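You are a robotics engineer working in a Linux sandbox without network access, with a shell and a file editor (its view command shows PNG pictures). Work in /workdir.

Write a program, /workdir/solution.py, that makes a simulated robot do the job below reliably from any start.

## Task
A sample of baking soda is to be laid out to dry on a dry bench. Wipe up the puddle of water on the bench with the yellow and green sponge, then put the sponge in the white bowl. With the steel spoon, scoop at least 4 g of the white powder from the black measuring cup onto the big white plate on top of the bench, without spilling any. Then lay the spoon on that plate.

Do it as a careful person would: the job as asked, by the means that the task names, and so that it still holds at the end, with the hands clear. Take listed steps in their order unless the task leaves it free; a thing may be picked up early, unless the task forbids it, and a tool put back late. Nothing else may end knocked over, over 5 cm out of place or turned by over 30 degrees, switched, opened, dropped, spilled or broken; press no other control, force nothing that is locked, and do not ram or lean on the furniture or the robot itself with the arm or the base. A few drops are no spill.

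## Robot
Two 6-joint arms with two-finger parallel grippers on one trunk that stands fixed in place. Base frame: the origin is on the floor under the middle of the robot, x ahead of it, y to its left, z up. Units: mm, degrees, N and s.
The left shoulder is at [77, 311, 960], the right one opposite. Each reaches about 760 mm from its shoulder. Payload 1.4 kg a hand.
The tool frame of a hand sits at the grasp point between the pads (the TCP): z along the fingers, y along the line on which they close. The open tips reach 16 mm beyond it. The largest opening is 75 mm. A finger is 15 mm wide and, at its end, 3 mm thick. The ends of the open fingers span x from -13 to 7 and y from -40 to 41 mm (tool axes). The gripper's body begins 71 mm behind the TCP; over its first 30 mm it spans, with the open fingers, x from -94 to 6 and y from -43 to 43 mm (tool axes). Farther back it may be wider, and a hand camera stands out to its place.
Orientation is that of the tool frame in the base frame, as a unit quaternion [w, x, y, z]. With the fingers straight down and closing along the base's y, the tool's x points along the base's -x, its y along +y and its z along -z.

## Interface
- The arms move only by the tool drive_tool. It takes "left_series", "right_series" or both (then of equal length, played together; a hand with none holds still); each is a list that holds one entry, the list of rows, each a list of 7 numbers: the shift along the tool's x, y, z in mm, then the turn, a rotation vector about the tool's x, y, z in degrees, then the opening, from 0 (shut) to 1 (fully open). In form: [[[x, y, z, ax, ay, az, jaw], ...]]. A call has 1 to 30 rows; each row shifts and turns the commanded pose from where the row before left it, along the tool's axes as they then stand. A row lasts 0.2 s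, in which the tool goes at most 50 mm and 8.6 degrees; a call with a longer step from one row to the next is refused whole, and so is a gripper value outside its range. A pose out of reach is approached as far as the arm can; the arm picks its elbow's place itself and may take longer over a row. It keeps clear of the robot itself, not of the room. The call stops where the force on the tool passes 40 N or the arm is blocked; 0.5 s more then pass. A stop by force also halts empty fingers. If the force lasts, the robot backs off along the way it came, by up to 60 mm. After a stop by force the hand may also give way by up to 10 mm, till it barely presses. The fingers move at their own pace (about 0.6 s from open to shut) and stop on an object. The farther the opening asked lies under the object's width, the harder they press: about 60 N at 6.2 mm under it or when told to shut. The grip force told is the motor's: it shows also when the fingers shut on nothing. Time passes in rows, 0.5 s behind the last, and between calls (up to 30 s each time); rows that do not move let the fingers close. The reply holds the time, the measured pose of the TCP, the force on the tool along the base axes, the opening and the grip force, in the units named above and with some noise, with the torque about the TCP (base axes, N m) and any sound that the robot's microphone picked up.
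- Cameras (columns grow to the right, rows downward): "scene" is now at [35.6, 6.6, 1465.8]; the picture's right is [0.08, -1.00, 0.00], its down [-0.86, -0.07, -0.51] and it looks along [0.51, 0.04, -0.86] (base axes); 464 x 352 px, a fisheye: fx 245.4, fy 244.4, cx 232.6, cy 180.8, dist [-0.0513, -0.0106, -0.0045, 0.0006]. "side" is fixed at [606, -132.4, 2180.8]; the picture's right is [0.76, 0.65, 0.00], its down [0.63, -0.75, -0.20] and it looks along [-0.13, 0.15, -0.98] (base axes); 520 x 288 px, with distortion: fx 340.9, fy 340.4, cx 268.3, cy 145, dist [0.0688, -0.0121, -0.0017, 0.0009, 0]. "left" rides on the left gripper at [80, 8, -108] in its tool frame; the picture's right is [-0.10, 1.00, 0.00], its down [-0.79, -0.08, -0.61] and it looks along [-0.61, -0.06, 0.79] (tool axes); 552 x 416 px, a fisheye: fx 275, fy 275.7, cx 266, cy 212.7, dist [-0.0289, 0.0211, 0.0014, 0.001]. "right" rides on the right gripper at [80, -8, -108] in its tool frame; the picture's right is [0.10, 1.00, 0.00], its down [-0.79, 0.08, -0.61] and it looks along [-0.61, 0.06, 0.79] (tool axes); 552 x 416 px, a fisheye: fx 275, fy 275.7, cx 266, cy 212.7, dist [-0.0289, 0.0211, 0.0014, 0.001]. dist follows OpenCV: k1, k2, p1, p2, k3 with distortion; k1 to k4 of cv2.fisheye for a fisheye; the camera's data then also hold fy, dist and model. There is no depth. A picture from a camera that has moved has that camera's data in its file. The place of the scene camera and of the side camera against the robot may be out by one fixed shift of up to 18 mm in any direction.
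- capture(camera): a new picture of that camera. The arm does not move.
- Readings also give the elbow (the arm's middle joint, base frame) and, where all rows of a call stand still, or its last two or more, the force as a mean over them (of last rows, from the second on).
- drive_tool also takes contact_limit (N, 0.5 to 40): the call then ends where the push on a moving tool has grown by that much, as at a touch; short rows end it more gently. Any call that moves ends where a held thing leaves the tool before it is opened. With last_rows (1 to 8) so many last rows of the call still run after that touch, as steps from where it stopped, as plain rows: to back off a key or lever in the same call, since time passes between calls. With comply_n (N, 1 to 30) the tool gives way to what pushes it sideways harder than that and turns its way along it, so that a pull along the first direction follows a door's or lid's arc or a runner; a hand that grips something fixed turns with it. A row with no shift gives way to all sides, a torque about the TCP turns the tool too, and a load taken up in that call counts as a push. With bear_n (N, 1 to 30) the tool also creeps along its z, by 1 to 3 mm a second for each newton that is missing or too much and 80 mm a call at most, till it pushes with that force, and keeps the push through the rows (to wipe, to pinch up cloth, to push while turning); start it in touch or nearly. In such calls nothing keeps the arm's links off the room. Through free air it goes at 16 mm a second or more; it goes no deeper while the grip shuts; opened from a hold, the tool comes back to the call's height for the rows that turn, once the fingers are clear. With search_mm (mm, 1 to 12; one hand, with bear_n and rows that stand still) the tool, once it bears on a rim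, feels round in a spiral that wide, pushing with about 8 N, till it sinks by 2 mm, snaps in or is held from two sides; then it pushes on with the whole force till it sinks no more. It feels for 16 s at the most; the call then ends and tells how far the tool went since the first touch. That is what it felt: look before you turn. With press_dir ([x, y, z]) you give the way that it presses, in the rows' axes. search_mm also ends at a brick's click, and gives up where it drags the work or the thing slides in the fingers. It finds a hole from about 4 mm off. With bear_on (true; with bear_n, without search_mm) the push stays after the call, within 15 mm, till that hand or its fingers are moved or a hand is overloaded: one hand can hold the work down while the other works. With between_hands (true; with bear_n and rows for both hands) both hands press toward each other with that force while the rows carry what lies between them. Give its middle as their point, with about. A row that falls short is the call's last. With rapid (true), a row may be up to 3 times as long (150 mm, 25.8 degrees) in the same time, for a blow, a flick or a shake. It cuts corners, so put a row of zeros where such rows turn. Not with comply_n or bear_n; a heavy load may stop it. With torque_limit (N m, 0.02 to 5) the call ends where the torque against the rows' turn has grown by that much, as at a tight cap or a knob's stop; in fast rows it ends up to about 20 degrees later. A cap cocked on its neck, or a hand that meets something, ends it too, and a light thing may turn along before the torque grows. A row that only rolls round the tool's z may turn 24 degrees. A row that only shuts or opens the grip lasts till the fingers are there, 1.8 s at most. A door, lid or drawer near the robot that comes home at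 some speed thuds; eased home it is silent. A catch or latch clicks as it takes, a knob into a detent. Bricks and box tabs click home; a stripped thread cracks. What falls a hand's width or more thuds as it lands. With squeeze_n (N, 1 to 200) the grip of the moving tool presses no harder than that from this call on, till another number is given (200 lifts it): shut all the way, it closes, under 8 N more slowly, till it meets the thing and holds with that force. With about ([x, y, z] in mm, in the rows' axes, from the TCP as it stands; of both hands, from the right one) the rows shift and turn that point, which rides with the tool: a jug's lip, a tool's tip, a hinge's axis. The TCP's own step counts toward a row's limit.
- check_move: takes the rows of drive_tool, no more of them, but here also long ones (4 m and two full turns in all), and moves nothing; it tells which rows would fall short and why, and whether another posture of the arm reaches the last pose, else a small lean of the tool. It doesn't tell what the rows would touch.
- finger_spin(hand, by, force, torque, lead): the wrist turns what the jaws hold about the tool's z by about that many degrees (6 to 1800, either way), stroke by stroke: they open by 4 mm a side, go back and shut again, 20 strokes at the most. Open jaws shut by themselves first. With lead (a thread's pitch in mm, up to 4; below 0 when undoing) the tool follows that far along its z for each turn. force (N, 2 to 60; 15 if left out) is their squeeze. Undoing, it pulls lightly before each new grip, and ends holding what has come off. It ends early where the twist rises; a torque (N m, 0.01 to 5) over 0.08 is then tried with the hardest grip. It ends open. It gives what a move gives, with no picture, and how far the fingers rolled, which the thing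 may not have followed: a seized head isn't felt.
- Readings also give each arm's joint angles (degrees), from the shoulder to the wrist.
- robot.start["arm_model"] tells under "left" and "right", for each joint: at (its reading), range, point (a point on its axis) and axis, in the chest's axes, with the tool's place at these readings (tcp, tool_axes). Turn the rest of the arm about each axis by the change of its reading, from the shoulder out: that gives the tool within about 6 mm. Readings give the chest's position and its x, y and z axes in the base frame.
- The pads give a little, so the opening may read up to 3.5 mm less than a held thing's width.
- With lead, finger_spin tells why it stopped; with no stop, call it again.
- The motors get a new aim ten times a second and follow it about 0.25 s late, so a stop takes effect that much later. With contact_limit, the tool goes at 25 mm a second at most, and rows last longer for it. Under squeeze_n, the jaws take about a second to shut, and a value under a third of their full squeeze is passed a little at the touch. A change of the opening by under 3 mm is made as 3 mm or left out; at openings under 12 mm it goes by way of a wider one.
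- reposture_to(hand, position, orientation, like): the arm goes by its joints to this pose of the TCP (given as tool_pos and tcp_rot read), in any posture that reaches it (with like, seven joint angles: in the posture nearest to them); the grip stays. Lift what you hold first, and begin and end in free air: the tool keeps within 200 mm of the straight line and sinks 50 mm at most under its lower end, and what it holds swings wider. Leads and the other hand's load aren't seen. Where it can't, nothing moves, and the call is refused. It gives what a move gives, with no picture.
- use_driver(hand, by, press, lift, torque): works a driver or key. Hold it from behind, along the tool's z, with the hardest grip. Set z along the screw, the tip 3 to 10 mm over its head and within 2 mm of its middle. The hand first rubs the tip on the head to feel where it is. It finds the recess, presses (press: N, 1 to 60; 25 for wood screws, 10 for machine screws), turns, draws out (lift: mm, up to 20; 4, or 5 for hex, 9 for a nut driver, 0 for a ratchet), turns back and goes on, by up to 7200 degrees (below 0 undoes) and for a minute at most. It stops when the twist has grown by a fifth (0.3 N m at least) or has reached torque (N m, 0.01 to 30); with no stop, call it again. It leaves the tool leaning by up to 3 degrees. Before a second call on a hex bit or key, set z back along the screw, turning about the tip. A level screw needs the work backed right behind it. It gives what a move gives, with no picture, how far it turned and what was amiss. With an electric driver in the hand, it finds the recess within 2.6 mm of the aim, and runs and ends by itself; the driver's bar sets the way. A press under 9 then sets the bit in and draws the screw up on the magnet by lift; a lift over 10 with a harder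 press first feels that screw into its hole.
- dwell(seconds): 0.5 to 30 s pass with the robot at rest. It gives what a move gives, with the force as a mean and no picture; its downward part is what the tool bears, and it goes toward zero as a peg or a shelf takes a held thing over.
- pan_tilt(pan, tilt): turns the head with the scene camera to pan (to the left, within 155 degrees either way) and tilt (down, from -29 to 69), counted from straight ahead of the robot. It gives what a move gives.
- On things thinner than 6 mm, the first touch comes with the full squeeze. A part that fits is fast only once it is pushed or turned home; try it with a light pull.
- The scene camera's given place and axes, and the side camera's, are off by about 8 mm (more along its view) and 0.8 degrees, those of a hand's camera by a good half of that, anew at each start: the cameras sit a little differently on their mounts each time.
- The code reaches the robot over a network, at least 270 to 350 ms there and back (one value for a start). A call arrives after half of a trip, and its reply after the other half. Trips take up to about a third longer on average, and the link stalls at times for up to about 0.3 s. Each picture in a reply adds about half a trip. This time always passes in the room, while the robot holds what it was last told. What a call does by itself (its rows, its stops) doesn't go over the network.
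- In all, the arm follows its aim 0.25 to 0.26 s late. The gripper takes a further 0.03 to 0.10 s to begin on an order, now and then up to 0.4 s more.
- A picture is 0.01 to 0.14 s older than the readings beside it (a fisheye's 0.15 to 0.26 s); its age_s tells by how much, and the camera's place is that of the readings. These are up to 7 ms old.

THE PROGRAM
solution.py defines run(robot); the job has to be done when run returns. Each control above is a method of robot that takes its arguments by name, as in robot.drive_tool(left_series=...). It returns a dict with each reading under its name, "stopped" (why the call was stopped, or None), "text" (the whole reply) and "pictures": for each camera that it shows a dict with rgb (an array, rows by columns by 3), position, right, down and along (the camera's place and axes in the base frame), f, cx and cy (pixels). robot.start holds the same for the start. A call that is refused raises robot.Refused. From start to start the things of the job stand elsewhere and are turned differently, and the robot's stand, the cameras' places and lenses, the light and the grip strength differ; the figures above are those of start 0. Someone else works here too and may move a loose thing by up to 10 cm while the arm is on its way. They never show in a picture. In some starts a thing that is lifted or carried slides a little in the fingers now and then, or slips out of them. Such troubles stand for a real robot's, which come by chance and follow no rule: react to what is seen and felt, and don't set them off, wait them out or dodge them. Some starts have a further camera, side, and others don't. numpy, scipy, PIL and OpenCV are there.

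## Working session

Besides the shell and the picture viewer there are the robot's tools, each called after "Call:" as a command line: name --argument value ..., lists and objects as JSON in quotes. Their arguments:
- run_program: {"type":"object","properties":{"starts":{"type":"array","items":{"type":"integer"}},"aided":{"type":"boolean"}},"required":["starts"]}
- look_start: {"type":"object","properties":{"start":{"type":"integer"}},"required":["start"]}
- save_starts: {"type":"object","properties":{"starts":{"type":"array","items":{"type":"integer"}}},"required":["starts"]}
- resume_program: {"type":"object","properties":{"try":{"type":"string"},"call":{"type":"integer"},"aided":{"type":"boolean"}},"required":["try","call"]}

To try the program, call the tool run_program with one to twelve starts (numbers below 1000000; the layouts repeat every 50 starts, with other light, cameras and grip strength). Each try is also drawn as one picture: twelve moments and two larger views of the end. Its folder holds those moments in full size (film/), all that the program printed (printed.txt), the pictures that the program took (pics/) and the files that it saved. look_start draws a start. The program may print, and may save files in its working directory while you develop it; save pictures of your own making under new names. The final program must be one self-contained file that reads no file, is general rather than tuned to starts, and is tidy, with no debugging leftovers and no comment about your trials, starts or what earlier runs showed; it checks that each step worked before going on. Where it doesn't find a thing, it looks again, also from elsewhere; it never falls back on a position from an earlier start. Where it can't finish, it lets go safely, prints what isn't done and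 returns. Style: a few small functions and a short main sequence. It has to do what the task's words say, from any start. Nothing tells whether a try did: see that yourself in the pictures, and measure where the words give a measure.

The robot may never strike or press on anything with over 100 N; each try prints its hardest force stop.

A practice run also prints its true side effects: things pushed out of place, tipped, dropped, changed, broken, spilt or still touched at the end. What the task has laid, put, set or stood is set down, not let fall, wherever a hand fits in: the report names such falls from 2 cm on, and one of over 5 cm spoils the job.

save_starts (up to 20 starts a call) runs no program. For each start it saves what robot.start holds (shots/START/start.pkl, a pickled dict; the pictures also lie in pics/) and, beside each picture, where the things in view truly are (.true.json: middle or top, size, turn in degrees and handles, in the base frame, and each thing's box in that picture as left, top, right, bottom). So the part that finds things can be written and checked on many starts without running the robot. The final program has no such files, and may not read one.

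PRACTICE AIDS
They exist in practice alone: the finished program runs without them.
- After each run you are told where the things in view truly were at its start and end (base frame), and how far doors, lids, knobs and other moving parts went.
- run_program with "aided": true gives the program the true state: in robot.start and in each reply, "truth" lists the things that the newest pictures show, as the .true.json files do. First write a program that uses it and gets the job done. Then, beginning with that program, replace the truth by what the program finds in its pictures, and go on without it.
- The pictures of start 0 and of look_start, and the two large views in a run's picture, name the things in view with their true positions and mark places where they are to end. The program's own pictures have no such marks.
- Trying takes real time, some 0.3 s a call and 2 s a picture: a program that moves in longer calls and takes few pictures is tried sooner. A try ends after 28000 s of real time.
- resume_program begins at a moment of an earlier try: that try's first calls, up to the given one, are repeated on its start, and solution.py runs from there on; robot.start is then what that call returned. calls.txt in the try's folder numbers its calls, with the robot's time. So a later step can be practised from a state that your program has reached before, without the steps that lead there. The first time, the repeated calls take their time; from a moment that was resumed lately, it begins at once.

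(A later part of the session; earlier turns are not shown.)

```bash
cd /workdir && cat parts/10_core.py parts/20_find.py
```

```text
"""Wipe the puddle, put the sponge in the bowl, spoon powder onto the plate, lay the spoon there.

Lengths are in mm and angles in degrees, in the base frame. A pose is a 4 x 4 matrix.
"""
from contextlib import suppress
from itertools import product

import cv2
import numpy as np
from scipy import ndimage
from scipy.optimize import least_squares
from scipy.spatial.transform import Rotation

# Sizes of the furniture and of the things of the job.
BENCH, PLANK = 800.0, 42.86
PLATE_FLOOR, PLATE_RIM, PLATE_RADIUS = BENCH + 6, BENCH + 24, 135.5
BOWL_RIM, BOWL_RADIUS = BENCH + 67, 75.0
CUP_RIM, CUP_RADIUS = BENCH + 54.5, 41.0
GRAMS_PER_MM2 = 0.009  # of a heap's footprint: powder of 1.2 g/ml, on average 7.5 mm deep
OPEN_TIPS = np.array([[3.0, -39.0, 16.0], [3.0, 39.0, 16.0]])


class Trouble(Exception):
    """A step did not work and cannot be put right."""


class Hitch(Trouble):
    """A move went wrong in a way that a new try may put right."""


class Cramped(Hitch):
    """A tool lies where the fingers cannot get round it."""


# ---------------------------------------------------------------- geometry

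def shift(x=0.0, y=0.0, z=0.0):
    pose = np.eye(4)
    pose[:3, 3] = x, y, z
    return pose


def turn(x=0.0, y=0.0, z=0.0):
    pose = np.eye(4)
    pose[:3, :3] = cv2.Rodrigues(np.radians([x, y, z]))[0]
    return pose


def frame(position, axes):
    left, _, right = np.linalg.svd(np.transpose(axes))
    pose = shift(*position)
    pose[:3, :3] = left @ right
    return pose


def apply(pose, points):
    return np.asarray(points, float) @ pose[:3, :3].T + pose[:3, 3]


def step_between(start, end):
    """Shift and rotation vector from one pose to another, along the axes of the first."""
    step = np.linalg.inv(start) @ end
    return np.r_[step[:3, 3], Rotation.from_matrix(step[:3, :3]).as_rotvec(degrees=True)]


def heading_of(vector):
    return np.degrees(np.arctan2(vector[1], vector[0]))


def unit(heading):
    return np.array([np.cos(np.radians(heading)), np.sin(np.radians(heading))])


def distance(pose, other):
    return np.linalg.norm(pose[:2, 3] - other[:2, 3])


def block(*spans):
    """Points that fill a box."""
    return np.array(list(product(*(np.linspace(low, high, int((high - low) / 15) + 2) for low, high in spans))))


def hand(x, y, z, heading, tilt=0.0):
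    """A tool pose: fingers down, the camera's side toward heading, and the fingers tilted that way."""
    return shift(x, y, z) @ turn(z=heading) @ turn(x=180) @ turn(y=tilt)


# ---------------------------------------------------------------- pictures

class View:
    """A fisheye picture and the pose of its camera."""

    def __init__(self, picture):
        self.rgb = np.asarray(picture["rgb"], np.float32)
        self.pose = frame(picture["position"], [picture[k] for k in ("right", "down", "along")])
        self.focus = np.array([picture["f"], picture["fy"]])
        self.centre = np.array([picture["cx"], picture["cy"]])
        self.angles = np.linspace(0, 1.4, 1000)
        self.radii = self.angles * np.polyval([*picture["dist"][::-1], 1], self.angles ** 2)
        self.wood = wood_mask(self.rgb)
        self.tones = tones(self)
        self.clear = (ndimage.maximum_filter(self.rgb.max(2), 3) > 9).astype(np.float32)
        self.clear = cv2.erode(self.clear, np.ones((5, 5)), borderValue=0)

    def hide_fingers(self, tool, gap):
        """Leaves out of account what the hand itself covers."""
        tips = self.pixels(apply(tool, OPEN_TIPS * [1, (gap + 3) / 78, 1]))
        for tip, side in zip(tips[np.argsort(tips[:, 0])], (-1, 1)):
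            cover = tip + np.array([[-7, -5], [7, -5], [125, 125], [-16, 125]]) * [side, 1]
            cv2.fillPoly(self.clear, [cover.astype(np.int32)], 0)
        self.clear[int(tips[:, 1].min()) + 115:] = 0

    def hide(self, points):
        cv2.fillConvexPoly(self.clear, cv2.convexHull(self.pixels(points).astype(np.int32)), 0)

    def pixels(self, points):
        local = apply(np.linalg.inv(self.pose), points)
        side = np.linalg.norm(local[..., :2], axis=-1, keepdims=True) + 1e-9
        radius = np.interp(np.arctan2(side, local[..., 2:]), self.angles, self.radii)
        return local[..., :2] / side * radius * self.focus + self.centre

    def rays(self, pixels):
        """Directions through pixels, along the camera's axes."""
        flat = (np.asarray(pixels, float) - self.centre) / self.focus
        radius = np.linalg.norm(flat, axis=-1, keepdims=True) + 1e-9
        angle = np.interp(radius, self.radii, self.angles)
        return np.concatenate([flat / radius * np.sin(angle), np.cos(angle)], -1)

    def sample(self, points, image=None):
        """The picture at a two-dimensional array of points; zero outside it."""
        at = self.pixels(points).astype(np.float32)
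        return cv2.remap(self.rgb if image is None else image, at, None, cv2.INTER_LINEAR)


def hit_level(pose, rays, height):
    """Where the rays of a camera meet a level plane."""
    rays = rays @ pose[:3, :3].T
    return pose[:3, 3] + rays * ((height - pose[2, 3]) / rays[..., 2:])


def wood_mask(rgb):
    """The bench top: under any colour cast it is the warmest broad surface that is neither green nor yellow."""
    red, green, blue = np.log(cv2.GaussianBlur(rgb, (0, 0), 1) + 4).transpose(2, 0, 1)
    warmth = np.where((abs(2 * green - red - blue - 0.06) < 0.2) & (red > np.log(45)), red - blue, -1)
    return abs(warmth - np.percentile(warmth, 97) + 0.04) < 0.17


def seam_marks(view):
    """Rays through the dark lines in the bench top, and the normals of those lines' planes."""
    grey = np.log(view.rgb.mean(2) + 8)
    gx, gy, xx, xy, yy = (ndimage.gaussian_filter(grey, 1.1, order=order)
                          for order in ((0, 1), (1, 0), (0, 2), (1, 1), (2, 0)))
    strength = (xx + yy) / 2 + np.hypot((xx - yy) / 2, xy)
    angle = np.arctan2(2 * xy, xx - yy) / 2
    across = np.stack([np.cos(angle), np.sin(angle)], -1)
    offset = -(gx * across[..., 0] + gy * across[..., 1]) / np.maximum(strength, 1e-6)
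    row, col = np.nonzero((strength > 0.02) & (abs(offset) < 0.55))
    across = across[row, col]
    at = np.c_[col, row] + across * offset[row, col, None]
    rays = view.rays(at)
    keep = rays @ view.pose[2, :3] < -0.4
    for side in (-4, 4):
        keep &= ndimage.map_coordinates(view.wood, (at + side * across).T[::-1], order=0)
    normals = np.cross(rays, view.rays(at + across[:, ::-1] * [-1, 1]))[keep]
    return rays[keep], normals / np.linalg.norm(normals, axis=1, keepdims=True)


def pose_from_seams(view):
    """The camera's true turn, height and place across the planks; None if too few seams show."""
    rays, normals = seam_marks(view)
    if len(rays) < 400:
        return None
    pose = view.pose.copy()
    for width in (0.2, 0.12, 0.08, 0.06, 0.05):
        now = normals @ pose[:3, :3].T
        lengthwise = abs(now[:, 0]) > abs(now[:, 1])
        lines = np.eye(3)[lengthwise.astype(int)]
        miss, slope = (now * lines).sum(1), np.cross(now, lines)
        weighted = slope.T / (1 + (miss / width) ** 2) ** 2
        change = np.linalg.solve(weighted @ slope + 0.3 * np.eye(3), -weighted @ miss)
        pose[:3, :3] = turn(*np.degrees(change))[:3, :3] @ pose[:3, :3]
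    rays = rays[lengthwise & (abs(miss) < 0.12)]

    def varied(change):
        return shift(*pose[:3, 3]) @ shift(change[0], 0, change[1]) @ turn(*change[2:]) @ shift(*-pose[:3, 3]) @ pose

    def phases(change):
        return np.exp(2j * np.pi * hit_level(varied(change), rays, BENCH)[:, 0] / PLANK)

    best = max(([0, rise, 0, pitch, 0] for rise in range(-27, 28, 3) for pitch in range(-2, 3)),
               key=lambda change: abs(phases(change).sum()))
    best[0] = -np.angle(phases(best).sum()) * PLANK / (2 * np.pi)
    blur = (rays @ pose[2, :3]) ** -2 * (pose[2, 3] - BENCH) / view.focus[0]
    for width in (2.0, 0.6):
        fit = least_squares(lambda change: np.angle(phases(change)) * PLANK / (2 * np.pi) / blur,
                            best, loss="cauchy", f_scale=width, max_nfev=15)
        best = fit.x
    return varied(best) if len(rays) > 300 and np.mean(abs(fit.fun) < 1) > 0.7 and abs(best[1]) < 35 else None


def fingertip_rays(views, tool):
    """Rays to the two open fingertips, which stay dark in every picture; None if they blend in."""
    grey = cv2.GaussianBlur(np.max([view.rgb.mean(2) for view in views], 0), (0, 0), 0.7)
    expected, tips = views[-1].pixels(apply(tool, OPEN_TIPS)), []
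    for col, row in expected.astype(int):
        patch = cv2.resize(grey[row - 28:row + 36, col - 28:col + 28], None, fx=4, fy=4)
        dark, bright = np.percentile(patch, [3, 70])
        labels = ndimage.label(patch < dark + 0.4 * (bright - dark))[0]
        rows, cols = np.nonzero(labels == np.bincount(labels[-1], minlength=2)[1:].argmax() + 1)
        if bright < 1.5 * dark or len(rows) == 0 or rows.min() < 8:
            return None
        tips.append(np.array([cols[rows < rows.min() + 6].mean(), rows.min()]) / 4 + [col - 28.4, row - 28.4])
    longer, askew = abs(np.diff(tips - expected, axis=0)[0])
    return views[-1].rays(tips) if longer < 25 and askew < 6 else None


# ---------------------------------------------------------------- finding things

def ring(radius, height):
    return np.array([[*radius * unit(angle), height] for angle in range(0, 360, 5)])


def mirrored(half):
    """A closed outline with evenly spaced points, from its left half."""
    whole = np.vstack([half[::-1], np.array(half) * [1, -1, 1], half[-1:]])
    way = np.r_[0, np.cumsum(np.linalg.norm(np.diff(whole, axis=0), axis=1))]
    return np.transpose([np.interp(np.arange(0, way[-1] - 1, 3.0), way, column) for column in whole.T])


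# Each thing: its outline over its foot, the tone that sets it off, and the headings to try.
THINGS = {
    "plate": (ring(PLATE_RADIUS, PLATE_RIM - BENCH), "white", [0]),
    "bowl": (ring(BOWL_RADIUS, BOWL_RIM - BENCH), "white", [0]),
    "cup": (mirrored([*ring(CUP_RADIUS, CUP_RIM - BENCH)[36:2:-1], [90, 9.5, 53], [96, 6, 53], [97, 0, 53]]),
            "black", range(0, 360, 10)),
    "sponge": (mirrored([[-46, 0, 31], [-46, 26, 31], [-41, 31, 31], [41, 31, 31], [46, 26, 31], [46, 0, 31]]),
               "green", range(0, 180, 10)),
    "spoon": (mirrored([[-157.5, 0, 1.5], [-156, 3.7, 1.5], [-152, 5.8, 1.5], [-123, 5.8, 3], [-99, 5, 7],
                        [-75, 3.6, 11], [-51, 2.5, 15], [-40, 2.6, 16], [-32, 3.5, 14], [-27, 7.5, 13],
                        [-21, 13, 12], [-15, 16.7, 11], [-9, 18.7, 11], [-3, 19.5, 11], [3, 19.3, 11],
                        [9, 18.2, 12], [15, 16.2, 12], [21, 13.2, 13], [27, 8.4, 13], [30.5, 3.6, 14],
                        [31.3, 0, 14]]), "steel", range(0, 360, 4)),
}
# Outlines lower down that have the same tone, and so widen a thing that is seen from the side.
WALLS = {"bowl": [ring(71, 50), ring(63, 32), ring(50, 16), ring(36, 0)]}


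def ramp(values, low, high):
    return np.clip((values - low) / (high - low), 0, 1).astype(np.float32)


def tones(view):
    """How much each pixel is of each tone, judged against the wood so that the light does not matter."""
    rgb = cv2.GaussianBlur(view.rgb, (0, 0), 0.6)
    logs, burnt = np.log(rgb + 6), ramp(rgb[..., 0], 244, 251)
    red, green, blue = (logs - np.median(logs[view.wood & (burnt < 1)], 0)).transpose(2, 0, 1)
    blank = np.maximum(ramp(blue - green, 0.06, 0.18) * (rgb[..., 1] < 250), ramp(rgb[..., 2], 235, 251))
    pale = ramp(blue - red, 0.08, 0.34) * (1 - burnt) + blank * burnt
    glare = burnt * ramp(burnt[view.wood].mean(), 0.3, 0.5)  # so much wood is burnt out that highlights tell nothing
    return {"steel": pale * (1 - glare), "warmth": red - blue, "light": green, "burnt": burnt,
            "white": pale * ramp(green, -0.6, -0.3),
            "black": (pale + ramp(-green, 0.45, 0.9) * ramp(blue - red, 0.0, 0.25)) / 2,
            "green": ramp(green - red, 0.12, 0.45) * ramp(green - blue, -0.2, 0.0),
            "yellow": ramp(green - blue, 0.25, 0.55) * ramp(red - green, -0.3, -0.15)}


def grid(centre, half, height, pitch):
    """Points of a level square, to be sampled as a picture whose columns run along x."""
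    steps = np.arange(-half, half + pitch / 2, pitch)
    return np.stack(np.broadcast_arrays(centre[0] + steps, centre[1] + steps[:, None], float(height)), -1)


def search(view, thing, near, reach):
    """The pose on the bench at which a thing's outline best sets its tone off, and how well (0 to 1).

    Of two places that fit alike, it takes the one closer to near."""
    outline, tone, headings = THINGS[thing]
    pitch = 2.0 if reach < 200 else 3.0
    size = int((np.linalg.norm(outline[:, :2], axis=1).max() + 12) / pitch)
    points = grid(near, reach + size * pitch, BENCH + outline[:, 2].mean(), pitch)
    seen = view.sample(points, view.clear)
    plan = body = view.sample(points, view.tones[tone]) * seen
    if thing == "spoon":
        body = cv2.morphologyEx(plan, cv2.MORPH_TOPHAT, np.ones((int(46 / pitch) | 1,) * 2))
    centres = points[size:-size, size:-size, :2]
    remoteness = np.linalg.norm(centres - near, axis=-1) / 2500

    def mean_under(image, band, least):
        total, shown = (cv2.matchTemplate(each, band.astype(np.float32), cv2.TM_CCORR) for each in (image, seen))
        return total / np.maximum(shown, least * band.sum())

    found = []
    for heading in headings:
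        shape = np.zeros((2 * size + 1,) * 2, np.uint8)
        corners = (apply(turn(z=heading), outline)[:, :2] / pitch + size) * 16
        cv2.fillPoly(shape, [corners.round().astype(np.int32)], 1, shift=4)
        inside = (shape > 0) & (ndimage.distance_transform_edt(shape) * pitch < 20)
        outside = (shape == 0) & (ndimage.distance_transform_edt(1 - shape) * pitch < 12)
        ahead = apply(turn(z=-heading), grid((0, 0), size * pitch, 0, pitch))[..., 0] > -30
        parts = ((ahead, 1), (~ahead, 1.5)) if thing == "spoon" else ((True, 1),)
        score = np.min([weight * (mean_under(body, inside & part, 0.45) - mean_under(plan, outside & part, 0.01))
                        for part, weight in parts], 0)
        at = np.unravel_index((score - remoteness).argmax(), score.shape)
        found.append((score[at] - remoteness[at], score[at], shift(*centres[at], BENCH) @ turn(z=heading)))
    return max(found, key=lambda each: each[0])[1:]


def fit_outline(view, thing, placed, spread):
    """Varies placed(values), within about spread, till the thing's outline lies on edges of its tone.

    Gives the pose and the share of the outline in view that then lies on an edge."""
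    rim, tone, _ = THINGS[thing]
    levels = np.array([rim, *WALLS.get(thing, [])])
    values, share = np.zeros(len(spread)), 0.0
    for width in (12, 7, 4, 2.5):
        at = view.pixels(apply(placed(values), levels))
        along = np.roll(at[0], -1, 0) - np.roll(at[0], 1, 0)
        outward = along[:, ::-1] * [1, -1] / (np.linalg.norm(along, axis=1, keepdims=True) + 1e-9)
        outward *= np.sign(((at[0] - at[0].mean(0)) * outward).sum())
        outermost = (at * outward).sum(-1).argmax(0), np.arange(len(rim))
        at, outline = at[outermost], levels[outermost]
        zoom = max(1, at.std(0).sum() / 110)
        steps = np.arange(-width - 1.5, width + 1.6, 0.25) * zoom
        probes = (at[:, None] + outward[:, None] * steps[:, None]).astype(np.float32)
        seen = cv2.remap(view.clear, probes, None, cv2.INTER_LINEAR).min(1) > 0.9
        profile = ndimage.gaussian_filter1d(cv2.remap(view.tones[tone], probes, None, cv2.INTER_LINEAR), 2, axis=1)
        fall = profile[:, :-12] - profile[:, 12:]
        found = seen & (fall.max(1) > 0.3)
        if found.sum() < 12:
            return placed(values), 0.0
        peak = ramp(fall / np.maximum(fall.max(1, keepdims=True), 0.01), 0.8, 1)[found]
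        edges = at[found] + outward[found] * (peak @ steps[6:-6] / peak.sum(1))[:, None]

        def misses(values):
            gaps = (view.pixels(apply(placed(values), outline[found])) - edges) * outward[found]
            return np.r_[gaps.sum(1) / zoom, values / spread]

        fit = least_squares(misses, values, loss="cauchy", f_scale=width / 4, max_nfev=20)
        values, share = fit.x, (abs(fit.fun[:found.sum()]) < 2).sum() / max(seen.sum(), 0.4 * len(rim))
    return placed(values), share


def find(view, thing, near, reach=140):
    """A thing's pose on the bench within reach of a place; None if it does not show."""
    score, rough = search(view, thing, near[:2, 3], reach)

    def placed(values):
        size = 1 + 0.04 * np.tanh(values[3])
        return rough @ shift(*values[:2]) @ turn(z=values[2]) @ np.diag([size, size, 1, 1])

    pose, share = fit_outline(view, thing, placed, [20, 20, 20, 0.3])
    return frame(pose[:3, 3], pose[:3, :3].T) if score > 0.25 and share > 0.55 else None


def spoon_in_hand(view, tool, held):
    """The spoon's pose in the tool's frame, after it may have slid or tipped, and how clearly it shows (0 to 1)."""
    def placed(start):
        return lambda v: tool @ shift(*v[:3]) @ turn(*v[3:]) @ start

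    fits = [fit_outline(view, "spoon", placed(turn(y=-pitch) @ held @ shift(slide)), [8, 1.5, 3, 1.5, 8, 1.5])
            for pitch, slide in product((0, 12, -12, 24), (0, 12, -12))]
    pose, share = max(fits, key=lambda fit: round(fit[1] * 20))
    return np.linalg.inv(tool) @ pose, share


def powder_grams(view, plate):
    """Reckons the powder on the plate from its footprint: it is lumpy where the plate's well is smooth."""
    points = grid(plate[:2, 3], 75, PLATE_FLOOR + 4, 0.5)
    well = (np.linalg.norm(points[..., :2] - plate[:2, 3], axis=-1) < 64) & (view.sample(points, view.clear) > 0.9)
    light = view.sample(points, view.tones["light"])
    slope = ndimage.gaussian_gradient_magnitude(light - ndimage.median_filter(light, 31), 1.5)
    edges = well & (slope > max(0.005, 4 * np.median(slope[well])))
    lumps = ndimage.binary_fill_holes(ndimage.binary_closing(edges, iterations=9))
    burnt_out = np.median(view.sample(points)[well]) > 248  # then the heap's lit side does not show
    return ndimage.binary_erosion(lumps, iterations=4).sum() / 4 * GRAMS_PER_MM2 * (1.5 if burnt_out else 1)


def crumbs_on_bench(view, cup, plate):
    """Whether white specks, with mostly wood round them, lie by the cup or on the way from there to the plate."""
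    points = grid(cup[:2, 3], 220, BENCH + 3, 1.0)
    near = np.any([np.linalg.norm(points - step, axis=-1) < 75 for step in np.linspace(cup, plate, 9)[:, :3, 3]], 0)
    white, steel, wood = (view.sample(points, image * view.clear)
                          for image in (view.tones["white"], view.tones["steel"], view.wood))
    specks = ndimage.binary_opening((white > 0.7) & (steel > 0.7), iterations=2)
    return (near & specks & (ndimage.uniform_filter(wood - 2 * white, 21) > 0.1)).any()


def sponge_in_bowl(view, bowl):
    points = grid(bowl[:2, 3], 48, BOWL_RIM - 10, 2.0)
    return (view.sample(points, view.tones["green"] + view.tones["yellow"]) > 0.4).mean() > 0.15


def spoon_on_plate(view, plate):
    """Whether a straight dark streak, longer than any heap or shadow, lies on the plate."""
    points = grid(plate[:2, 3], PLATE_RADIUS, PLATE_RIM - 6, 1.5)
    inside = (np.linalg.norm(points[..., :2] - plate[:2, 3], axis=-1) < 130) & (view.sample(points, view.clear) > 0.9)
    dark = 1.0 * (inside & (ndimage.black_tophat(view.sample(points, view.tones["light"]), 21) > 0.25))
    return any(ndimage.uniform_filter1d(ndimage.rotate(dark, angle, order=0), 80, mode="constant").max() > 0.78
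               for angle in range(0, 180, 3))


def wetness(view, near, reach):
    """Points of the bench and how much duller each is than the same plank to both sides; NaN where hidden."""
    points = grid(near[:2, 3], reach, BENCH, 2.0)
    warmth, light = (view.sample(points, view.tones[tone]) for tone in ("warmth", "light"))
    bare = (view.sample(points, view.clear) > 0.9) & (abs(warmth) < 0.24) & (light > -0.7)
    bare = ndimage.binary_erosion(ndimage.binary_closing(bare), iterations=4)
    total, weight = (ndimage.gaussian_filter(image * bare, 1.5) for image in (warmth + 0.1 * light, 1.0))
    smooth = total / np.maximum(weight, 0.01)
    dry = ndimage.grey_closing(np.where(bare, smooth, -1), (65, 1))
    return points, np.where(bare, dry - smooth, np.nan)


def find_puddle(view, near, reach):
    """The points of the bench that the puddle covers: a broad wet patch with dry wood round it; else None."""
    points, wet = wetness(view, near, reach)
    radii = np.linalg.norm(grid((0, 0), 70, 0, 2.0), axis=-1)
    core, around = (cv2.filter2D(np.nan_to_num(wet, nan=hidden).clip(0, 0.12), -1, band / band.sum())
                    for band, hidden in ((radii < 24, 0.0), (abs(radii - 60) < 10, 0.1)))
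    middle = np.unravel_index((core - around).argmax(), core.shape)
    if (core - around)[middle] < 0.02:
        return None
    patches = ndimage.label(ndimage.binary_opening(wet > 0.45 * core[middle], iterations=2))[0]
    inner = patches[np.linalg.norm(points - points[middle], axis=-1) < 24]
    return points[np.isin(patches, inner[inner > 0]) & (np.linalg.norm(points - points[middle], axis=-1) < 90)]
```

```bash
cd /workdir && cat parts/30_arm.py
```

```text
# ---------------------------------------------------------------- arms

# The room that the hand takes up, in the tool's frame: body, camera and wrist; and a tapering finger when shut.
HAND = np.vstack([block((-94, 6), (-43, 43), (-101, -71)), block((62, 98), (-26, 26), (-126, -90)),
                  block((-90, 0), (-45, 45), (-200, -120))])
FINGER = np.array([(x, 3 + back / 3, 16 - back) for back in range(0, 73, 8)
                   for x in np.linspace(-13 - 0.67 * back, 7, 4)])
# The bulky end of each tool, in its own frame.
BULKS = {"sponge": block((-48, 48), (-33, 33), (0, 31)), "spoon": ring(22, 6) * [1.6, 1, 1]}
OVERHEAD = BOWL_RIM + 20


class Arm:
    """An arm that learns from its camera how far its readings are off, and moves by true poses."""

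    JOINTS = [0, 1, 3, 4, 5, 6]
    FRICTION = np.array([0.25, 0.58, 0.42, 0.22, 0.35, 0.33])  # how far each joint trails its aim
    LEAST_BEND = 27  # of the elbow: a straighter arm follows its aim badly
    # Expected size of each error: six joint zeros, the height, the seams' place, the camera's mount.
    SPREAD = np.array([1, 1, 1, 3, 3, 3, 8, 1000, 4, 4, 8, 0.5, 0.5, 0.5])

    def __init__(self, robot, side):
        self.robot, self.side, self.reply = robot, side, robot.start
        self.outward = 1 if side == "left" else -1
        model = robot.start["arm_model"][side]
        chest = shift(*robot.start["chest position"])
        self.rest, self.limits, self.axes, points = (
            np.array(model[key], float)[self.JOINTS] for key in ("at", "range", "axis", "point"))
        self.points = apply(chest, points)
        self.rest_tool = chest @ frame(model["tcp"], model["tool_axes"])
        self.errors = np.zeros(len(self.SPREAD))
        self.view, self.sightings, self.open_views, self.tips = None, [], [], None
        self.aim, self.goal, self.lead, self.jaw = self.read_pose(), self.joints(), np.zeros(6), 1.0
        self.load, self.held = None, np.eye(4)  # held: the load's pose in the tool's frame
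        self.load_width, self.askew = 0.0, False

    def read(self, name):
        return np.array(self.reply[f"{self.side}_{name}"], float)

    def joints(self):
        return self.read("joint angles")[self.JOINTS]

    def read_pose(self):
        return frame(self.read("tool_pos"), Rotation.from_quat(np.roll(self.read("tcp_rot"), -1)).as_matrix().T)

    def bulk(self):
        """Points of the hand as it is now opened, in the tool's frame."""
        finger = FINGER + [0, self.read("finger_gap") / 2, 0]
        return np.vstack([HAND, finger, finger * [1, -1, 1]])

    def links(self, joints):
        """How each link has moved from its place at the start."""
        links = [np.eye(4)]
        for point, axis, angle in zip(self.points, self.axes, joints - self.rest):
            move = turn(*axis * angle)
            move[:3, 3] = point - move[:3, :3] @ point
            links.append(links[-1] @ move)
        return np.array(links[1:])

    def tool_at(self, joints):
        return self.links(joints)[-1] @ self.rest_tool

    def correction(self, joints, errors):
        """Takes a read pose at these joint readings to the true pose."""
        return shift(z=errors[6]) @ self.links(joints + errors[:6])[-1] @ np.linalg.inv(self.links(joints)[-1])

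    def pose(self):
        return self.correction(self.joints(), self.errors) @ self.read_pose()

    def bearing(self, pose):
        """The heading from the shoulder to a place."""
        return heading_of(pose[:2, 3] - self.points[0, :2])

    def solve(self, pose, margin=1.5):
        """Joint readings that put the tool truly at a pose; None if it is out of reach."""
        roll = (self.bearing(pose) - heading_of(pose[:2, 1]) - 90) % 360 - 180
        joints = np.array([self.bearing(pose), 40, 100, 60, 90, np.clip(roll, -110, 110)])
        joints[[0, 5]] *= -self.outward
        low, high = (self.limits + [margin, -margin]).T
        low[2] += self.LEAST_BEND
        high[3] -= 2 * max(self.errors[3], 0)  # a wrist that is bent more than it reads stops short of its range
        before = np.inf
        for _ in range(40):
            links = self.links(joints + self.errors[:6])
            tool = shift(z=self.errors[6]) @ links[-1] @ self.rest_tool
            twist = cv2.Rodrigues(pose[:3, :3] @ tool[:3, :3].T)[0].ravel()
            miss = np.r_[pose[:3, 3] - tool[:3, 3], 200 * twist]
            if np.linalg.norm(miss) < 0.1:
                return joints
            if abs(np.linalg.norm(miss) / before - 1) < 0.03:
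                break
            before = np.linalg.norm(miss)
            axes = np.einsum("nij,nj->ni", links[:, :3, :3], self.axes)
            points = np.einsum("nij,nj->ni", links[:, :3, :3], self.points) + links[:, :3, 3]
            slope = np.c_[np.cross(axes, tool[:3, 3] - points), 200 * axes]
            change = np.degrees(np.linalg.solve(slope @ slope.T + 50 * np.eye(6), slope @ miss))
            joints = np.clip(joints + change * min(1, 25 / abs(change).max()), low, high)
        return None

    def leaned(self, pose, angle, pivot):
        """A tool pose swung about a place so that the fingers point farther away from the shoulder."""
        about = shift(*pivot[:3, 3]) @ turn(z=self.bearing(pivot))
        return about @ turn(y=-angle) @ np.linalg.inv(about) @ pose

    def within_reach(self, pose, pivot=None):
        """A tool pose, leaned no more than the arm needs to reach it."""
        for angle in range(0, 66, 5):
            leaned = self.leaned(pose, angle, pose if pivot is None else pivot)
            if self.solve(leaned, margin=2) is not None:
                return leaned
        raise Trouble(f"the {self.side} arm cannot reach {pose[:3, 3].round()}")

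    def raised(self, pose, height=OVERHEAD):
        """A tool pose within reach, lifted till nothing of the hand or its load is under a height."""
        load = [apply(self.held, part) for part in (BULKS[self.load], THINGS[self.load][0])] if self.load else []
        for _ in range(2):
            lowest = apply(pose, np.vstack([self.bulk(), *load]))[:, 2].min()
            pose = self.within_reach(shift(z=max(height - lowest, 0)) @ pose)
        return pose

    def camera_pose(self, joints, given, errors):
        return self.correction(joints, errors) @ given @ shift(*errors[8:11]) @ turn(*errors[11:])

    def misfit(self, errors):
        misses = [errors / self.SPREAD]
        for joints, given, seen in self.sightings:
            camera = self.camera_pose(joints, given, errors)
            gap = camera[:3, 3] - seen[:3, 3]
            across = (gap[0] + errors[7] + PLANK / 2) % PLANK - PLANK / 2
            misses += [[across / 0.7, gap[2] / 0.7], step_between(camera, seen)[3:] / 0.2]
        if self.tips is not None:
            mount, rays = self.tips
            tips = apply(np.linalg.inv(mount @ shift(*errors[8:11]) @ turn(*errors[11:])), OPEN_TIPS)
            misses.append(np.cross(tips, rays).ravel() / 0.4)
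        return np.concatenate(misses)

    def look(self, hide_load=True):
        """A picture with its true camera pose; each one also improves the arm's calibration."""
        view = self.view = View(self.robot.capture(camera=self.side)["pictures"][self.side])
        joints, given = self.joints(), view.pose
        if self.read("finger_gap") > 74 and len(self.open_views) < 5:
            self.open_views.append(view)
            rays = fingertip_rays(self.open_views, self.read_pose())
            if rays is not None:
                self.tips = np.linalg.inv(self.read_pose()) @ given, rays
        view.pose = self.camera_pose(joints, given, self.errors)
        seen = pose_from_seams(view)
        if seen is not None:
            if not self.sightings:
                self.errors[7] = seen[0, 3] - given[0, 3]
            self.sightings = self.sightings[:6] + self.sightings[6:][-8:] + [(joints, given, seen)]
            self.errors = least_squares(self.misfit, self.errors, loss="soft_l1", f_scale=2,
                                        x_scale=np.minimum(self.SPREAD, 8), max_nfev=12).x
            view.pose = self.camera_pose(joints, given, self.errors)
        view.hide_fingers(self.pose(), self.read("finger_gap"))
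        if self.load and hide_load:
            view.hide(apply(self.pose() @ self.held, BULKS[self.load]))
        return view

    def drive(self, aims, **options):
        """Sends one row for each aim, which is a pose as the arm reads it."""
        rows = [[*map(float, step_between(a, b)), self.jaw] for a, b in zip([self.aim, *aims], aims)]
        self.reply, self.aim = self.robot.drive_tool(**{f"{self.side}_series": [rows]}, **options), aims[-1]
        stopped, gap = self.reply["stopped"] or "", self.read("finger_gap")
        if stopped:
            self.aim, self.goal = self.read_pose(), self.joints()
        if self.load and (gap < 0.8 or "left the tool" in stopped):
            lost, self.load = self.load, None
            raise Hitch(f"the {lost} slipped out of the fingers")
        if self.load and gap < 0.45 * self.load_width and not self.askew:
            self.askew = True
            raise Hitch(f"the {self.load} twisted in the fingers")
        if stopped:
            raise Hitch(f"the {self.side} arm was held up")

    def settle(self, **options):
        """Holds still till the arm has stopped swinging and the fingers rest."""
        for _ in range(6):
            joints, gap = self.joints(), self.read("finger_gap")
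            self.drive([self.aim] * 3, **options)
            if abs(self.joints() - joints).max() < 0.35 and abs(self.read("finger_gap") - gap) < 1:
                break

    def follow(self, poses, speed=34.0):
        """Moves through true poses at up to speed mm a row; each call eases in and out."""
        knots = [self.goal] + [self.solve(pose, margin=0.5) for pose in poses]
        if any(joints is None for joints in knots):
            raise Trouble(f"the {self.side} arm cannot reach {poses[-1][:3, 3].round()}")
        fine = np.vstack([np.linspace(a, b, 8, endpoint=False) for a, b in zip(knots, knots[1:])] + [knots[-1]])
        tools = [self.tool_at(joints) for joints in fine]
        shifts, turns = np.linalg.norm(np.reshape([*map(step_between, tools, tools[1:])], (-1, 2, 3)), axis=-1).T
        way = np.r_[0, np.cumsum(np.max([shifts, 6 * turns, 11 * abs(np.diff(fine[:, 2]))], 0) + 1e-6)]
        calls = int(way[-1] / speed / 25) + 1
        rows = np.arange(int(way[-1] / speed / calls) + 5) + 1
        pace = np.r_[0, np.cumsum(np.tile(np.minimum(rows, rows[::-1]).clip(max=5), calls))]
        path = np.transpose([np.interp(pace / pace[-1] * way[-1], way, column) for column in fine.T])
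        for part in np.split(path[1:], calls):
            aims = []
            for joints in part:
                self.lead = np.clip(self.lead + 3 * (joints - self.goal), -self.FRICTION, self.FRICTION)
                self.goal = joints
                aims.append(self.tool_at(joints + self.lead))
            self.drive(aims)
        self.settle()
        miss = self.goal - self.joints()
        if abs(miss).max() < 2:  # the next rows make up for a part of what the arm has sagged
            self.aim = self.tool_at(self.goal + self.lead - 0.4 * miss)

    def travel(self, goal, height=OVERHEAD, speed=34.0):
        """Rises above the things on the bench, moves over and comes down to a pose."""
        start = self.pose()
        if distance(start, goal) < 25 and abs(step_between(start, goal)[3:]).max() < 25:
            return self.follow([goal], speed)
        ends = [self.solve(self.raised(pose, height)) for pose in (start, goal)]
        way = [self.correction(joints, self.errors) @ self.tool_at(joints) for joints in np.linspace(*ends, 5)]
        self.follow([self.raised(pose, height) for pose in way] + [goal], speed)

    def grip(self, opening, squeeze=200):
        """Sets the opening and gives the one that the fingers come to."""
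        self.jaw = opening / 75
        self.settle(squeeze_n=squeeze)
        return float(self.read("finger_gap"))
```

```bash
cd /workdir && cat parts/40_job.py
```

```text
# ---------------------------------------------------------------- the job

# The room that things take up, as upright cylinders: place along the thing's x, radius and top.
CYLINDERS = {"plate": [(0, PLATE_RADIUS, PLATE_RIM)], "bowl": [(0, BOWL_RADIUS, BOWL_RIM)],
             "cup": [(0, CUP_RADIUS, CUP_RIM), (52, 12, CUP_RIM), (70, 12, CUP_RIM), (86, 12, CUP_RIM)]}
# How each tool is gripped: opening on the way down, squeeze in N, and the least and most it then measures.
GRIPS = {"sponge": (75, 9, 25, 68), "spoon": (30, 200, 3.5, 16)}
# How high the TCP is over the bench when the shut fingertips bear on a tool that lies there.
PRESSING = {"sponge": 38, "spoon": 13}
SPOON_TIP = shift(31.3, 0, 14)
# Ways of the spoon's tip: beside a thing's middle (away from the robot), ahead of it, above the bench; its pitch.
SCOOPING = np.array([(0, 55, 100, 0), (0, 12, 74, 30), (0, 8, 52, 48), (0, 3, 30, 59), (0, 5, 12, 57), (0, 15, 8, 49),
                     (0, 26, 8, 43), (0, 29, 17, 35), (0, 30, 32, 25), (0, 29, 46, 17), (0, 28, 60, 10),
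                     (0, 26, 78, 2), (0, 24, 112, -6)])
TIPPING = np.array([(-20, 10, 112, -6), (-5, 0, 64, 10), (8, 0, 40, 27), (15, 0, 28, 44), (15, 0, 25, 58),
                    (15, 0, 24, 71), (15, 0, 24, 83)])
BESIDE_HEAP = [(-95, 60, 100, 0)]
LAYING = [(-42, 66, 80, 9), (-42, 66, 16, 9)]
LEAST_GRAMS = 4.0


def footprint(thing, place):
    return apply(place, THINGS[thing][0] * [1, 1, 0])


def grasps(arm, thing, place, room):
    """Tool poses that grasp a thing, each with how little it is liked; with room, the pads may swing it round."""
    if thing == "sponge":
        for lean, tilt, flip in product((0, 7, 14, 21, 28), (-28, -14, 0, 14), (0, 180)):
            yield 2 * lean + tilt / 2, arm.leaned(place @ hand(0, 0, 26, flip, tilt), lean, place @ shift(z=26))
    else:
        for tilt, twist in product((30, 20, 10, 0, -10, -25), range(-25, 26, 5)):
            if abs(twist) < room / 2:
                yield abs(twist) * 3 + abs(tilt - 26), place @ hand(-80, 0, 17 + tilt / 15, twist, tilt)


def sponge_at(arm, place):
    """The tool pose that holds the sponge flat on a place, with the camera toward that place's x."""
    return place @ hand(0, 0, 26, 0, np.degrees(np.arcsin(arm.held[0, 2])))


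def spoon_at(arm, tip, lean=0):
    """The tool pose that puts the tip of the held spoon at a pose."""
    return arm.leaned(tip @ np.linalg.inv(arm.held @ SPOON_TIP), lean, tip)


class Job:
    """The two arms, the places where things were last seen, and the steps of the job."""

    def __init__(self, robot):
        self.robot, self.places = robot, {}
        self.puddle, self.scoops = None, 0
        self.arms = [Arm(robot, "left"), Arm(robot, "right")]
        self.to_do = [self.wipe_up_the_puddle, self.put_the_sponge_in_the_bowl,
                      self.spoon_powder_onto_the_plate, self.lay_the_spoon_on_the_plate]

    # ------------------------------------------------------------ looking

    def park(self, arm):
        arm.travel(arm.within_reach(hand(420 if arm.load else 250, 1.42 * arm.points[0, 1], BENCH + 200, 180)))

    def look_round(self, pan=0.0):
        """A picture from the head, with the hands out of its way."""
        for arm in self.arms:
            if arm.load != "spoon":
                self.park(arm)
        self.robot.pan_tilt(pan=pan, tilt=55)
        return View(self.robot.capture(camera="scene")["pictures"]["scene"])

    def survey(self, things, pan=0.0):
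        """Notes roughly where the head's camera sees things."""
        view = self.look_round(pan)
        for thing in things:
            if thing == "puddle":
                wet = find_puddle(view, shift(400), 450)
                score, pose = (0, None) if wet is None else (1, shift(*wet.mean(0)))
            else:
                score, pose = search(view, thing, (350, 0), 480)
            if score > 0.15:
                self.places[thing] = pose

    def leads(self, arm, thing):
        """Places to look for a thing: where it was, where the head sees it now, then all over the bench."""
        for pan in (None, 0, 25 * arm.outward):
            if pan is not None:
                self.survey([thing], float(pan))
            place = self.places.pop(thing, None)
            if place is not None and distance(place, shift(*arm.points[0])) < 760:
                yield place
        for y, x in product(arm.points[0, 1] * np.array([0.9, 0.3, 1.4, -0.2]), (340, 520)):
            yield shift(x, y, BENCH)

    def spot(self, view, thing, near):
        """Finds a thing in a picture, without taking the plate's well for the bowl."""
        place = find(view, thing, near)
        if thing == "bowl" and place is not None and "plate" in self.places:
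            return place if distance(place, self.places["plate"]) > 100 else None
        return place

    def look(self, arm):
        """A picture from a hand; crockery that it shows to have been moved is noted at its new place."""
        view = arm.look()
        for thing in [thing for thing in CYLINDERS if thing in self.places]:
            if distance(self.places[thing], view.pose) < 330:
                place = self.spot(view, thing, self.places[thing])
                if place is not None and distance(place, self.places[thing]) > 20:
                    self.places[thing] = place
        return view

    def look_at(self, arm, place, away=130):
        """A picture from above a place, past the fingers and what they hold."""
        place = shift(*place[:2, 3], BENCH + 20) @ turn(z=arm.bearing(place))
        if arm.load == "spoon":
            above = spoon_at(arm, place @ turn(z=-95 * arm.outward) @ shift(30, 0, 90))
        else:
            above = place @ hand(*((-15, 180 * arm.outward) if arm.load else (0, 0)), away, 180)
        arm.travel(arm.raised(arm.within_reach(above, place)), speed=14 if arm.load == "spoon" else 34)
        return self.look(arm)

    def look_for_water(self, arm, place, away):
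        """A picture of the wood round a place: the hand's or, if that is burnt out, the head's."""
        def glare(view):
            return view.sample(grid(place[:2, 3], 60, BENCH, 4.0), view.tones["burnt"]).mean()

        close = self.look_at(arm, place, away)
        if glare(close) < 0.1:
            return close
        wide = self.look_round()
        plate = find(wide, "plate", self.places["plate"])
        if plate is not None:  # the plate shows how far the two cameras disagree
            wide.pose = shift(*(self.places["plate"] - plate)[:3, 3]) @ wide.pose
        return min(close, wide, key=glare)

    def locate(self, arm, thing):
        """Finds a thing with an arm's own camera, so that the arm's errors cancel out."""
        for place in self.leads(arm, thing):
            for _ in range(3):
                before = place
                if thing == "puddle":
                    self.puddle = find_puddle(self.look_for_water(arm, place, 140), place, 200)
                    place = None if self.puddle is None else shift(*self.puddle.mean(0))
                else:
                    place = self.spot(self.look_at(arm, place, 240 if thing == "plate" else 140), thing, place)
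                if place is None:
                    break
                if distance(place, before) < 45:
                    self.places[thing] = place
                    return
        raise Trouble(f"the {thing} is nowhere to be seen")

    def approach(self, arm, thing, plan, slack, **travel):
        """Goes to the first pose of a plan and looks; plans anew till the thing is where it was expected."""
        path = plan()
        for _ in range(6):
            arm.travel(path[0], **travel)
            before = self.places[thing]
            place = self.spot(self.look(arm), thing, before)
            if place is None:
                self.locate(arm, thing)
                arm.travel(plan()[0], **travel)
            else:
                self.places[thing] = place
            path = plan()
            if distance(self.places[thing], before) < slack:
                if abs(step_between(arm.pose(), path[0])[3:]).max() > 25:
                    arm.travel(path[0], **travel)
                return path
        raise Trouble(f"the {thing} does not stay in one place")

    # ------------------------------------------------------------ planning

    def clearance(self, points, apart_from=None):
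        """How near points come to the crockery."""
        gaps = [np.inf]
        for thing in CYLINDERS.keys() & self.places.keys() - {apart_from}:
            for along, radius, top in CYLINDERS[thing]:
                across = np.linalg.norm(points[:, :2] - apply(self.places[thing], [along, 0, 0])[:2], axis=1)
                gaps.append(np.hypot(np.maximum(across - radius, 0), np.maximum(points[:, 2] - top, 0)).min())
        return min(gaps)

    def strain(self, arm, pose, inside=None):
        """Zero for a tool pose with room to spare, more for a tight one, infinite for one that cannot be."""
        room = self.clearance(apply(pose, arm.bulk()), inside)
        return max(14 - room, 0) ** 2 / 3 if room > 2 and arm.solve(pose, margin=3) is not None else np.inf

    def plan_grasp(self, arm, thing):
        """The pose above a thing and the pose that grasps it."""
        place = self.places[thing]
        room = self.clearance(footprint(thing, place))
        options = [(cost + self.strain(arm, grasp), grasp) for cost, grasp in grasps(arm, thing, place, room)]
        cost, grasp = min(options, key=lambda option: option[0], default=(np.inf, None))
        if cost == np.inf or room < 3:
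            raise Cramped(f"the {thing} lay where it could not be grasped")
        return arm.within_reach(shift(z=48) @ grasp), grasp

    def plan_bowl(self, arm):
        bowl = self.places["bowl"]
        seat = shift(*bowl[:2, 3], BENCH + 27) @ turn(z=arm.bearing(bowl) + 180)
        goal = arm.within_reach(sponge_at(arm, seat), shift(z=15) @ seat)
        return arm.raised(goal, OVERHEAD + 5), goal

    def plan_spoon(self, arm, thing, way):
        """Tool poses that take the spoon's tip along a way over a round thing.

        The spoon's heading and lean are free: they are chosen for reach and room, and to change little."""
        place = shift(*self.places[thing][:3, 3]) @ turn(z=arm.bearing(self.places[thing]))
        options = np.array(list(product(range(52, 141, 7), range(0, 31, 5))))
        changes = ((options[:, None] - options) ** 2).sum(-1) / (5 if thing == "cup" else 40)
        costs, paths = abs(options[:, 0] - 85) / 10, [[]] * len(options)
        for aside, ahead, height, pitch in way:
            tip = shift(ahead, aside * arm.outward, height) @ turn(y=pitch)
            poses = [spoon_at(arm, place @ turn(z=-heading * arm.outward) @ tip, lean) for heading, lean in options]
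            paths = [paths[before] + [pose] for before, pose in zip((costs + changes).argmin(1), poses)]
            costs = (costs + changes).min(1) + options[:, 1] ** 2 / (10 if pitch < 15 else 40)
            costs += [self.strain(arm, pose, "plate" if thing == "plate" else None) for pose in poses]
        if costs.min() == np.inf:
            raise Trouble(f"the {arm.side} arm has no way to take the spoon to the {thing}")
        return paths[costs.argmin()]

    # ------------------------------------------------------------ handling

    def draw_clear(self, arm, tool):
        """Drags a tool away from the crockery and onto bare wood, under the shut fingertips."""
        place = self.places[tool]
        view = self.look_at(arm, place)

        def worth(way):
            outline = footprint(tool, way @ place)
            return min(self.clearance(outline), 40) + 60 * view.sample(outline[None], view.wood * view.clear).mean()

        way = max((shift(*45 * unit(angle)) for angle in range(0, 360, 20)), key=worth)
        arm.grip(0)
        presses = [arm.within_reach(hand(*place[:2, 3], BENCH + PRESSING[tool], arm.bearing(place) + twist))
                   for twist in (180, 150, 210, 120, 240, 90, 270)]
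        press = min(presses, key=lambda pose: self.strain(arm, pose))
        arm.travel(arm.within_reach(shift(z=30) @ press))
        for step in (shift(), way, shift(z=30) @ way):
            arm.follow([arm.within_reach(step @ press)], 6)
        self.places[tool] = way @ place

    def pick_up(self, arm, tool):
        opening, squeeze, least, most = GRIPS[tool]
        self.locate(arm, tool)
        arm.grip(opening)
        try:
            above, grasp = self.approach(arm, tool, lambda: self.plan_grasp(arm, tool), 6)
        except Cramped:
            self.draw_clear(arm, tool)
            raise
        arm.follow([arm.within_reach(shift(z=22) @ grasp), grasp], 12)
        width = arm.grip(0, squeeze)
        if not least < width < most:
            self.let_go(arm, opening)
            raise Hitch(f"the fingers missed the {tool}")
        grasp = np.linalg.inv(self.places[tool]) @ arm.pose()  # the pads have squared the tool up
        grasp = hand(grasp[0, 3], 0, grasp[2, 3], 180 * (grasp[0, 0] < 0), np.degrees(np.arcsin(grasp[2, 0])))
        arm.load, arm.load_width, arm.held, arm.askew = tool, width, np.linalg.inv(grasp), False
        arm.follow([above], 12)

    def let_go(self, arm, opening):
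        arm.load = None
        arm.grip(opening)
        arm.follow([arm.within_reach(shift(z=65) @ arm.pose())], 15)

    def put_back(self, arm):
        """Lays the held tool where it was found; given room, a little farther from the bench's edge."""
        self.places[arm.load] = max((shift(x) @ self.places[arm.load] for x in (15, 0)),
                                    key=lambda place: min(self.clearance(footprint(arm.load, place)), 35))
        pose = arm.within_reach(self.places[arm.load] @ np.linalg.inv(arm.held))
        arm.travel(arm.within_reach(shift(z=40) @ pose), speed=14)
        arm.follow([pose], 8)
        self.let_go(arm, GRIPS[arm.load][0])

    def sight_spoon(self, arm):
        """Measures how the spoon sits in the fingers, which shows only against bare wood."""
        cup, front = self.places["cup"], self.places["spoon"][0, 3]
        spots = [shift(*cup[:2, 3] + 135 * unit(angle), BENCH + 100) for angle in range(0, 360, 20)]

        def unfitness(tip):
            ground = apply(tip, block((-100, 60), (0, 0), (-100, -100)))
            return (abs(tip[0, 3] - front - 30) / 8 + max(front - ground[:, 0].min(), 0)
                    - min(self.clearance(ground), 45))

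        tips = sorted((spot @ turn(z=arm.bearing(spot) - 85 * arm.outward) for spot in spots), key=unfitness)
        poses = [min((spoon_at(arm, tip, lean) for lean in (0, 10, 20)), key=lambda pose: self.strain(arm, pose))
                 for tip in tips]
        fits = [(arm.held, 0.0)]
        for pose in [pose for pose in poses if self.strain(arm, pose) < np.inf][:5]:
            arm.travel(pose, CUP_RIM + 20)
            fits.append(spoon_in_hand(arm.look(hide_load=False), arm.pose(), arm.held))
            if fits[-1][1] > 0.83:
                break
        held, share = max(fits, key=lambda fit: fit[1])
        roll, stick_out = np.degrees(np.arcsin(held[1, 2])), -np.linalg.inv(held)[0, 3]
        arm.askew = share < 0.7 or abs(roll) > 8 or stick_out < 66
        if arm.askew:
            raise Hitch("the spoon did not sit right in the fingers")
        arm.held = held

    def is_dry(self, arm):
        points, wet = wetness(self.look_for_water(arm, self.places["puddle"], 110), self.places["puddle"], 130)
        wet = wet[np.all((points >= self.puddle.min(0) - 10) & (points <= self.puddle.max(0) + 10), -1)]
        return np.isnan(wet).mean() < 0.3 and np.mean(wet > 0.045) < 0.02

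    def is_put_away(self, arm, tool):
        if tool == "sponge":
            return sponge_in_bowl(self.look_at(arm, self.places["bowl"]), self.places["bowl"])
        return spoon_on_plate(self.look_at(arm, self.places["plate"], 170), self.places["plate"])

    # ------------------------------------------------------------ steps

    def wipe_up_the_puddle(self, arm):
        """Strokes along the planks, over the puddle and a little beyond, till the bench looks dry."""
        low, high = self.puddle.min(0), self.puddle.max(0)
        lanes = np.linspace(low[0] + 24, max(high[0] - 24, low[0] + 25), int((high[0] - low[0]) / 50) + 1)
        self.look_at(arm, self.places["puddle"], 110)
        for depth in (5, 6, 7, 8):
            path = []
            for number, x in enumerate([*lanes, *lanes[::-1]]):
                places = [shift(x, y, BENCH - depth) @ turn(z=180) for y in np.arange(low[1] - 25, high[1] + 35, 10)]
                places = [place for place in places if self.clearance(apply(place, BULKS["sponge"])) > 10]
                path += [sponge_at(arm, place) for place in (places if number % 2 else places[::-1])]
            if not path:
                break
            arm.travel(shift(z=25) @ path[0])
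            arm.follow(path, 12)
            arm.follow([shift(z=30) @ path[-1]], 12)
            if self.is_dry(arm):
                return True
        return False

    def put_the_sponge_in_the_bowl(self, arm):
        arm.follow(self.approach(arm, "bowl", lambda: self.plan_bowl(arm), 10), 10)
        self.let_go(arm, 70)

    def spoon_powder_onto_the_plate(self, arm):
        """Scoops and tips till the heap on the plate is well over the least amount."""
        for beside in (0, 28, -28, 0)[self.scoops:]:
            self.sight_spoon(arm)
            path = self.approach(arm, "cup", lambda: self.plan_spoon(arm, "cup", SCOOPING), 5, height=CUP_RIM + 20)
            arm.follow(path[1:], 8)
            path = self.approach(arm, "plate", lambda: self.plan_spoon(arm, "plate", TIPPING + [0, beside, 0, 0]), 20,
                                 height=CUP_RIM + 20, speed=12)
            arm.follow(path[1:], 10)
            self.scoops += 1
            arm.follow(path[-2::-1], 20)
            self.approach(arm, "plate", lambda: self.plan_spoon(arm, "plate", BESIDE_HEAP), 20, height=CUP_RIM + 20)
            grams = powder_grams(arm.view, self.places["plate"])
            print(f"About {grams:.0f} g of powder are on the plate.")
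            if grams > 2 * LEAST_GRAMS:
                return True
        return False

    def lay_the_spoon_on_the_plate(self, arm):
        path = self.approach(arm, "plate", lambda: self.plan_spoon(arm, "plate", LAYING), 10, height=PLATE_RIM + 15)
        arm.follow(path, 8)
        self.let_go(arm, 26)

    def choose_arms(self):
        """A first look round; gives the arm on the sponge's side of the bench, then the other."""
        for arm in self.arms:
            arm.look()
        self.survey([*THINGS, "puddle"])
        sides = {"sponge": 1, "bowl": 1, "puddle": 1, "plate": 0, "spoon": -1, "cup": -1}
        return self.arms[::1 if sum(sides[thing] * place[1, 3] for thing, place in self.places.items()) >= 0 else -1]

    def use(self, arm, tool, things):
        """Does the next two steps, working with a tool and putting it away; takes it up again if it is lost."""
        work, put_away = self.to_do[:2]
        used = False
        for _ in range(12):
            try:
                while things:
                    self.locate(arm, things[0])
                    things = things[1:]
                if arm.load and arm.askew:
                    self.put_back(arm)
                if not arm.load:
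                    if used and self.is_put_away(arm, tool):
                        self.to_do.remove(put_away)
                        break
                    self.pick_up(arm, tool)
                if not used and work(arm):
                    self.to_do.remove(work)
                used = True
                put_away(arm)
            except Hitch as hitch:
                print(f"Trying again, as {hitch}.")
        if work in self.to_do or put_away in self.to_do:
            raise Trouble(f"the work with the {tool} has not come out right")

    def check_for_spill(self, arm):
        cup, plate = self.places["cup"], self.places["plate"]
        if crumbs_on_bench(self.look_at(arm, shift(*(0.7 * cup + 0.3 * plate)[:3, 3]), 170), cup, plate):
            raise Trouble("some powder seems to have been spilt on the bench")

    def give_up(self):
        """Puts a held tool back where it was found and takes the hands away."""
        for arm in self.arms:
            with suppress(Trouble, self.robot.Refused):
                if arm.load:
                    self.put_back(arm)
                self.park(arm)


def run(robot):
    job = Job(robot)
    try:
        wiper, scooper = job.choose_arms()
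        job.use(wiper, "sponge", ["plate", "bowl", "puddle"])
        job.park(wiper)
        job.use(scooper, "spoon", ["plate", "cup"])
        job.check_for_spill(scooper)
        job.park(scooper)
        print("The job is done.")
    except (Trouble, robot.Refused) as trouble:
        print(f"Stopping, as {trouble}.")
        for step in job.to_do:
            print("Not done:", step.__name__.replace("_", " "))
        job.give_up()
```

```bash
cd /workdir && rm -f resume.json && python3 - <<'E'
import cv2, numpy as np
a=cv2.imread('runs/052_start258/pics/239_right.png'); b=cv2.imread('runs/052_start258/pics/236_right.png')
cv2.imwrite('out/a.png', np.hstack([b,a]))
E
cat parts/[1-4]*.py > solution.py && python3 -m py_compile solution.py && awk 'length>120' solution.py | wc -l; python3 -m pyflakes solution.py 2>&1 | head; mkdir -p dev/parts_052 && cp parts/* dev/parts_052/
```

```text
0
python3.13: No module named pyflakes
```

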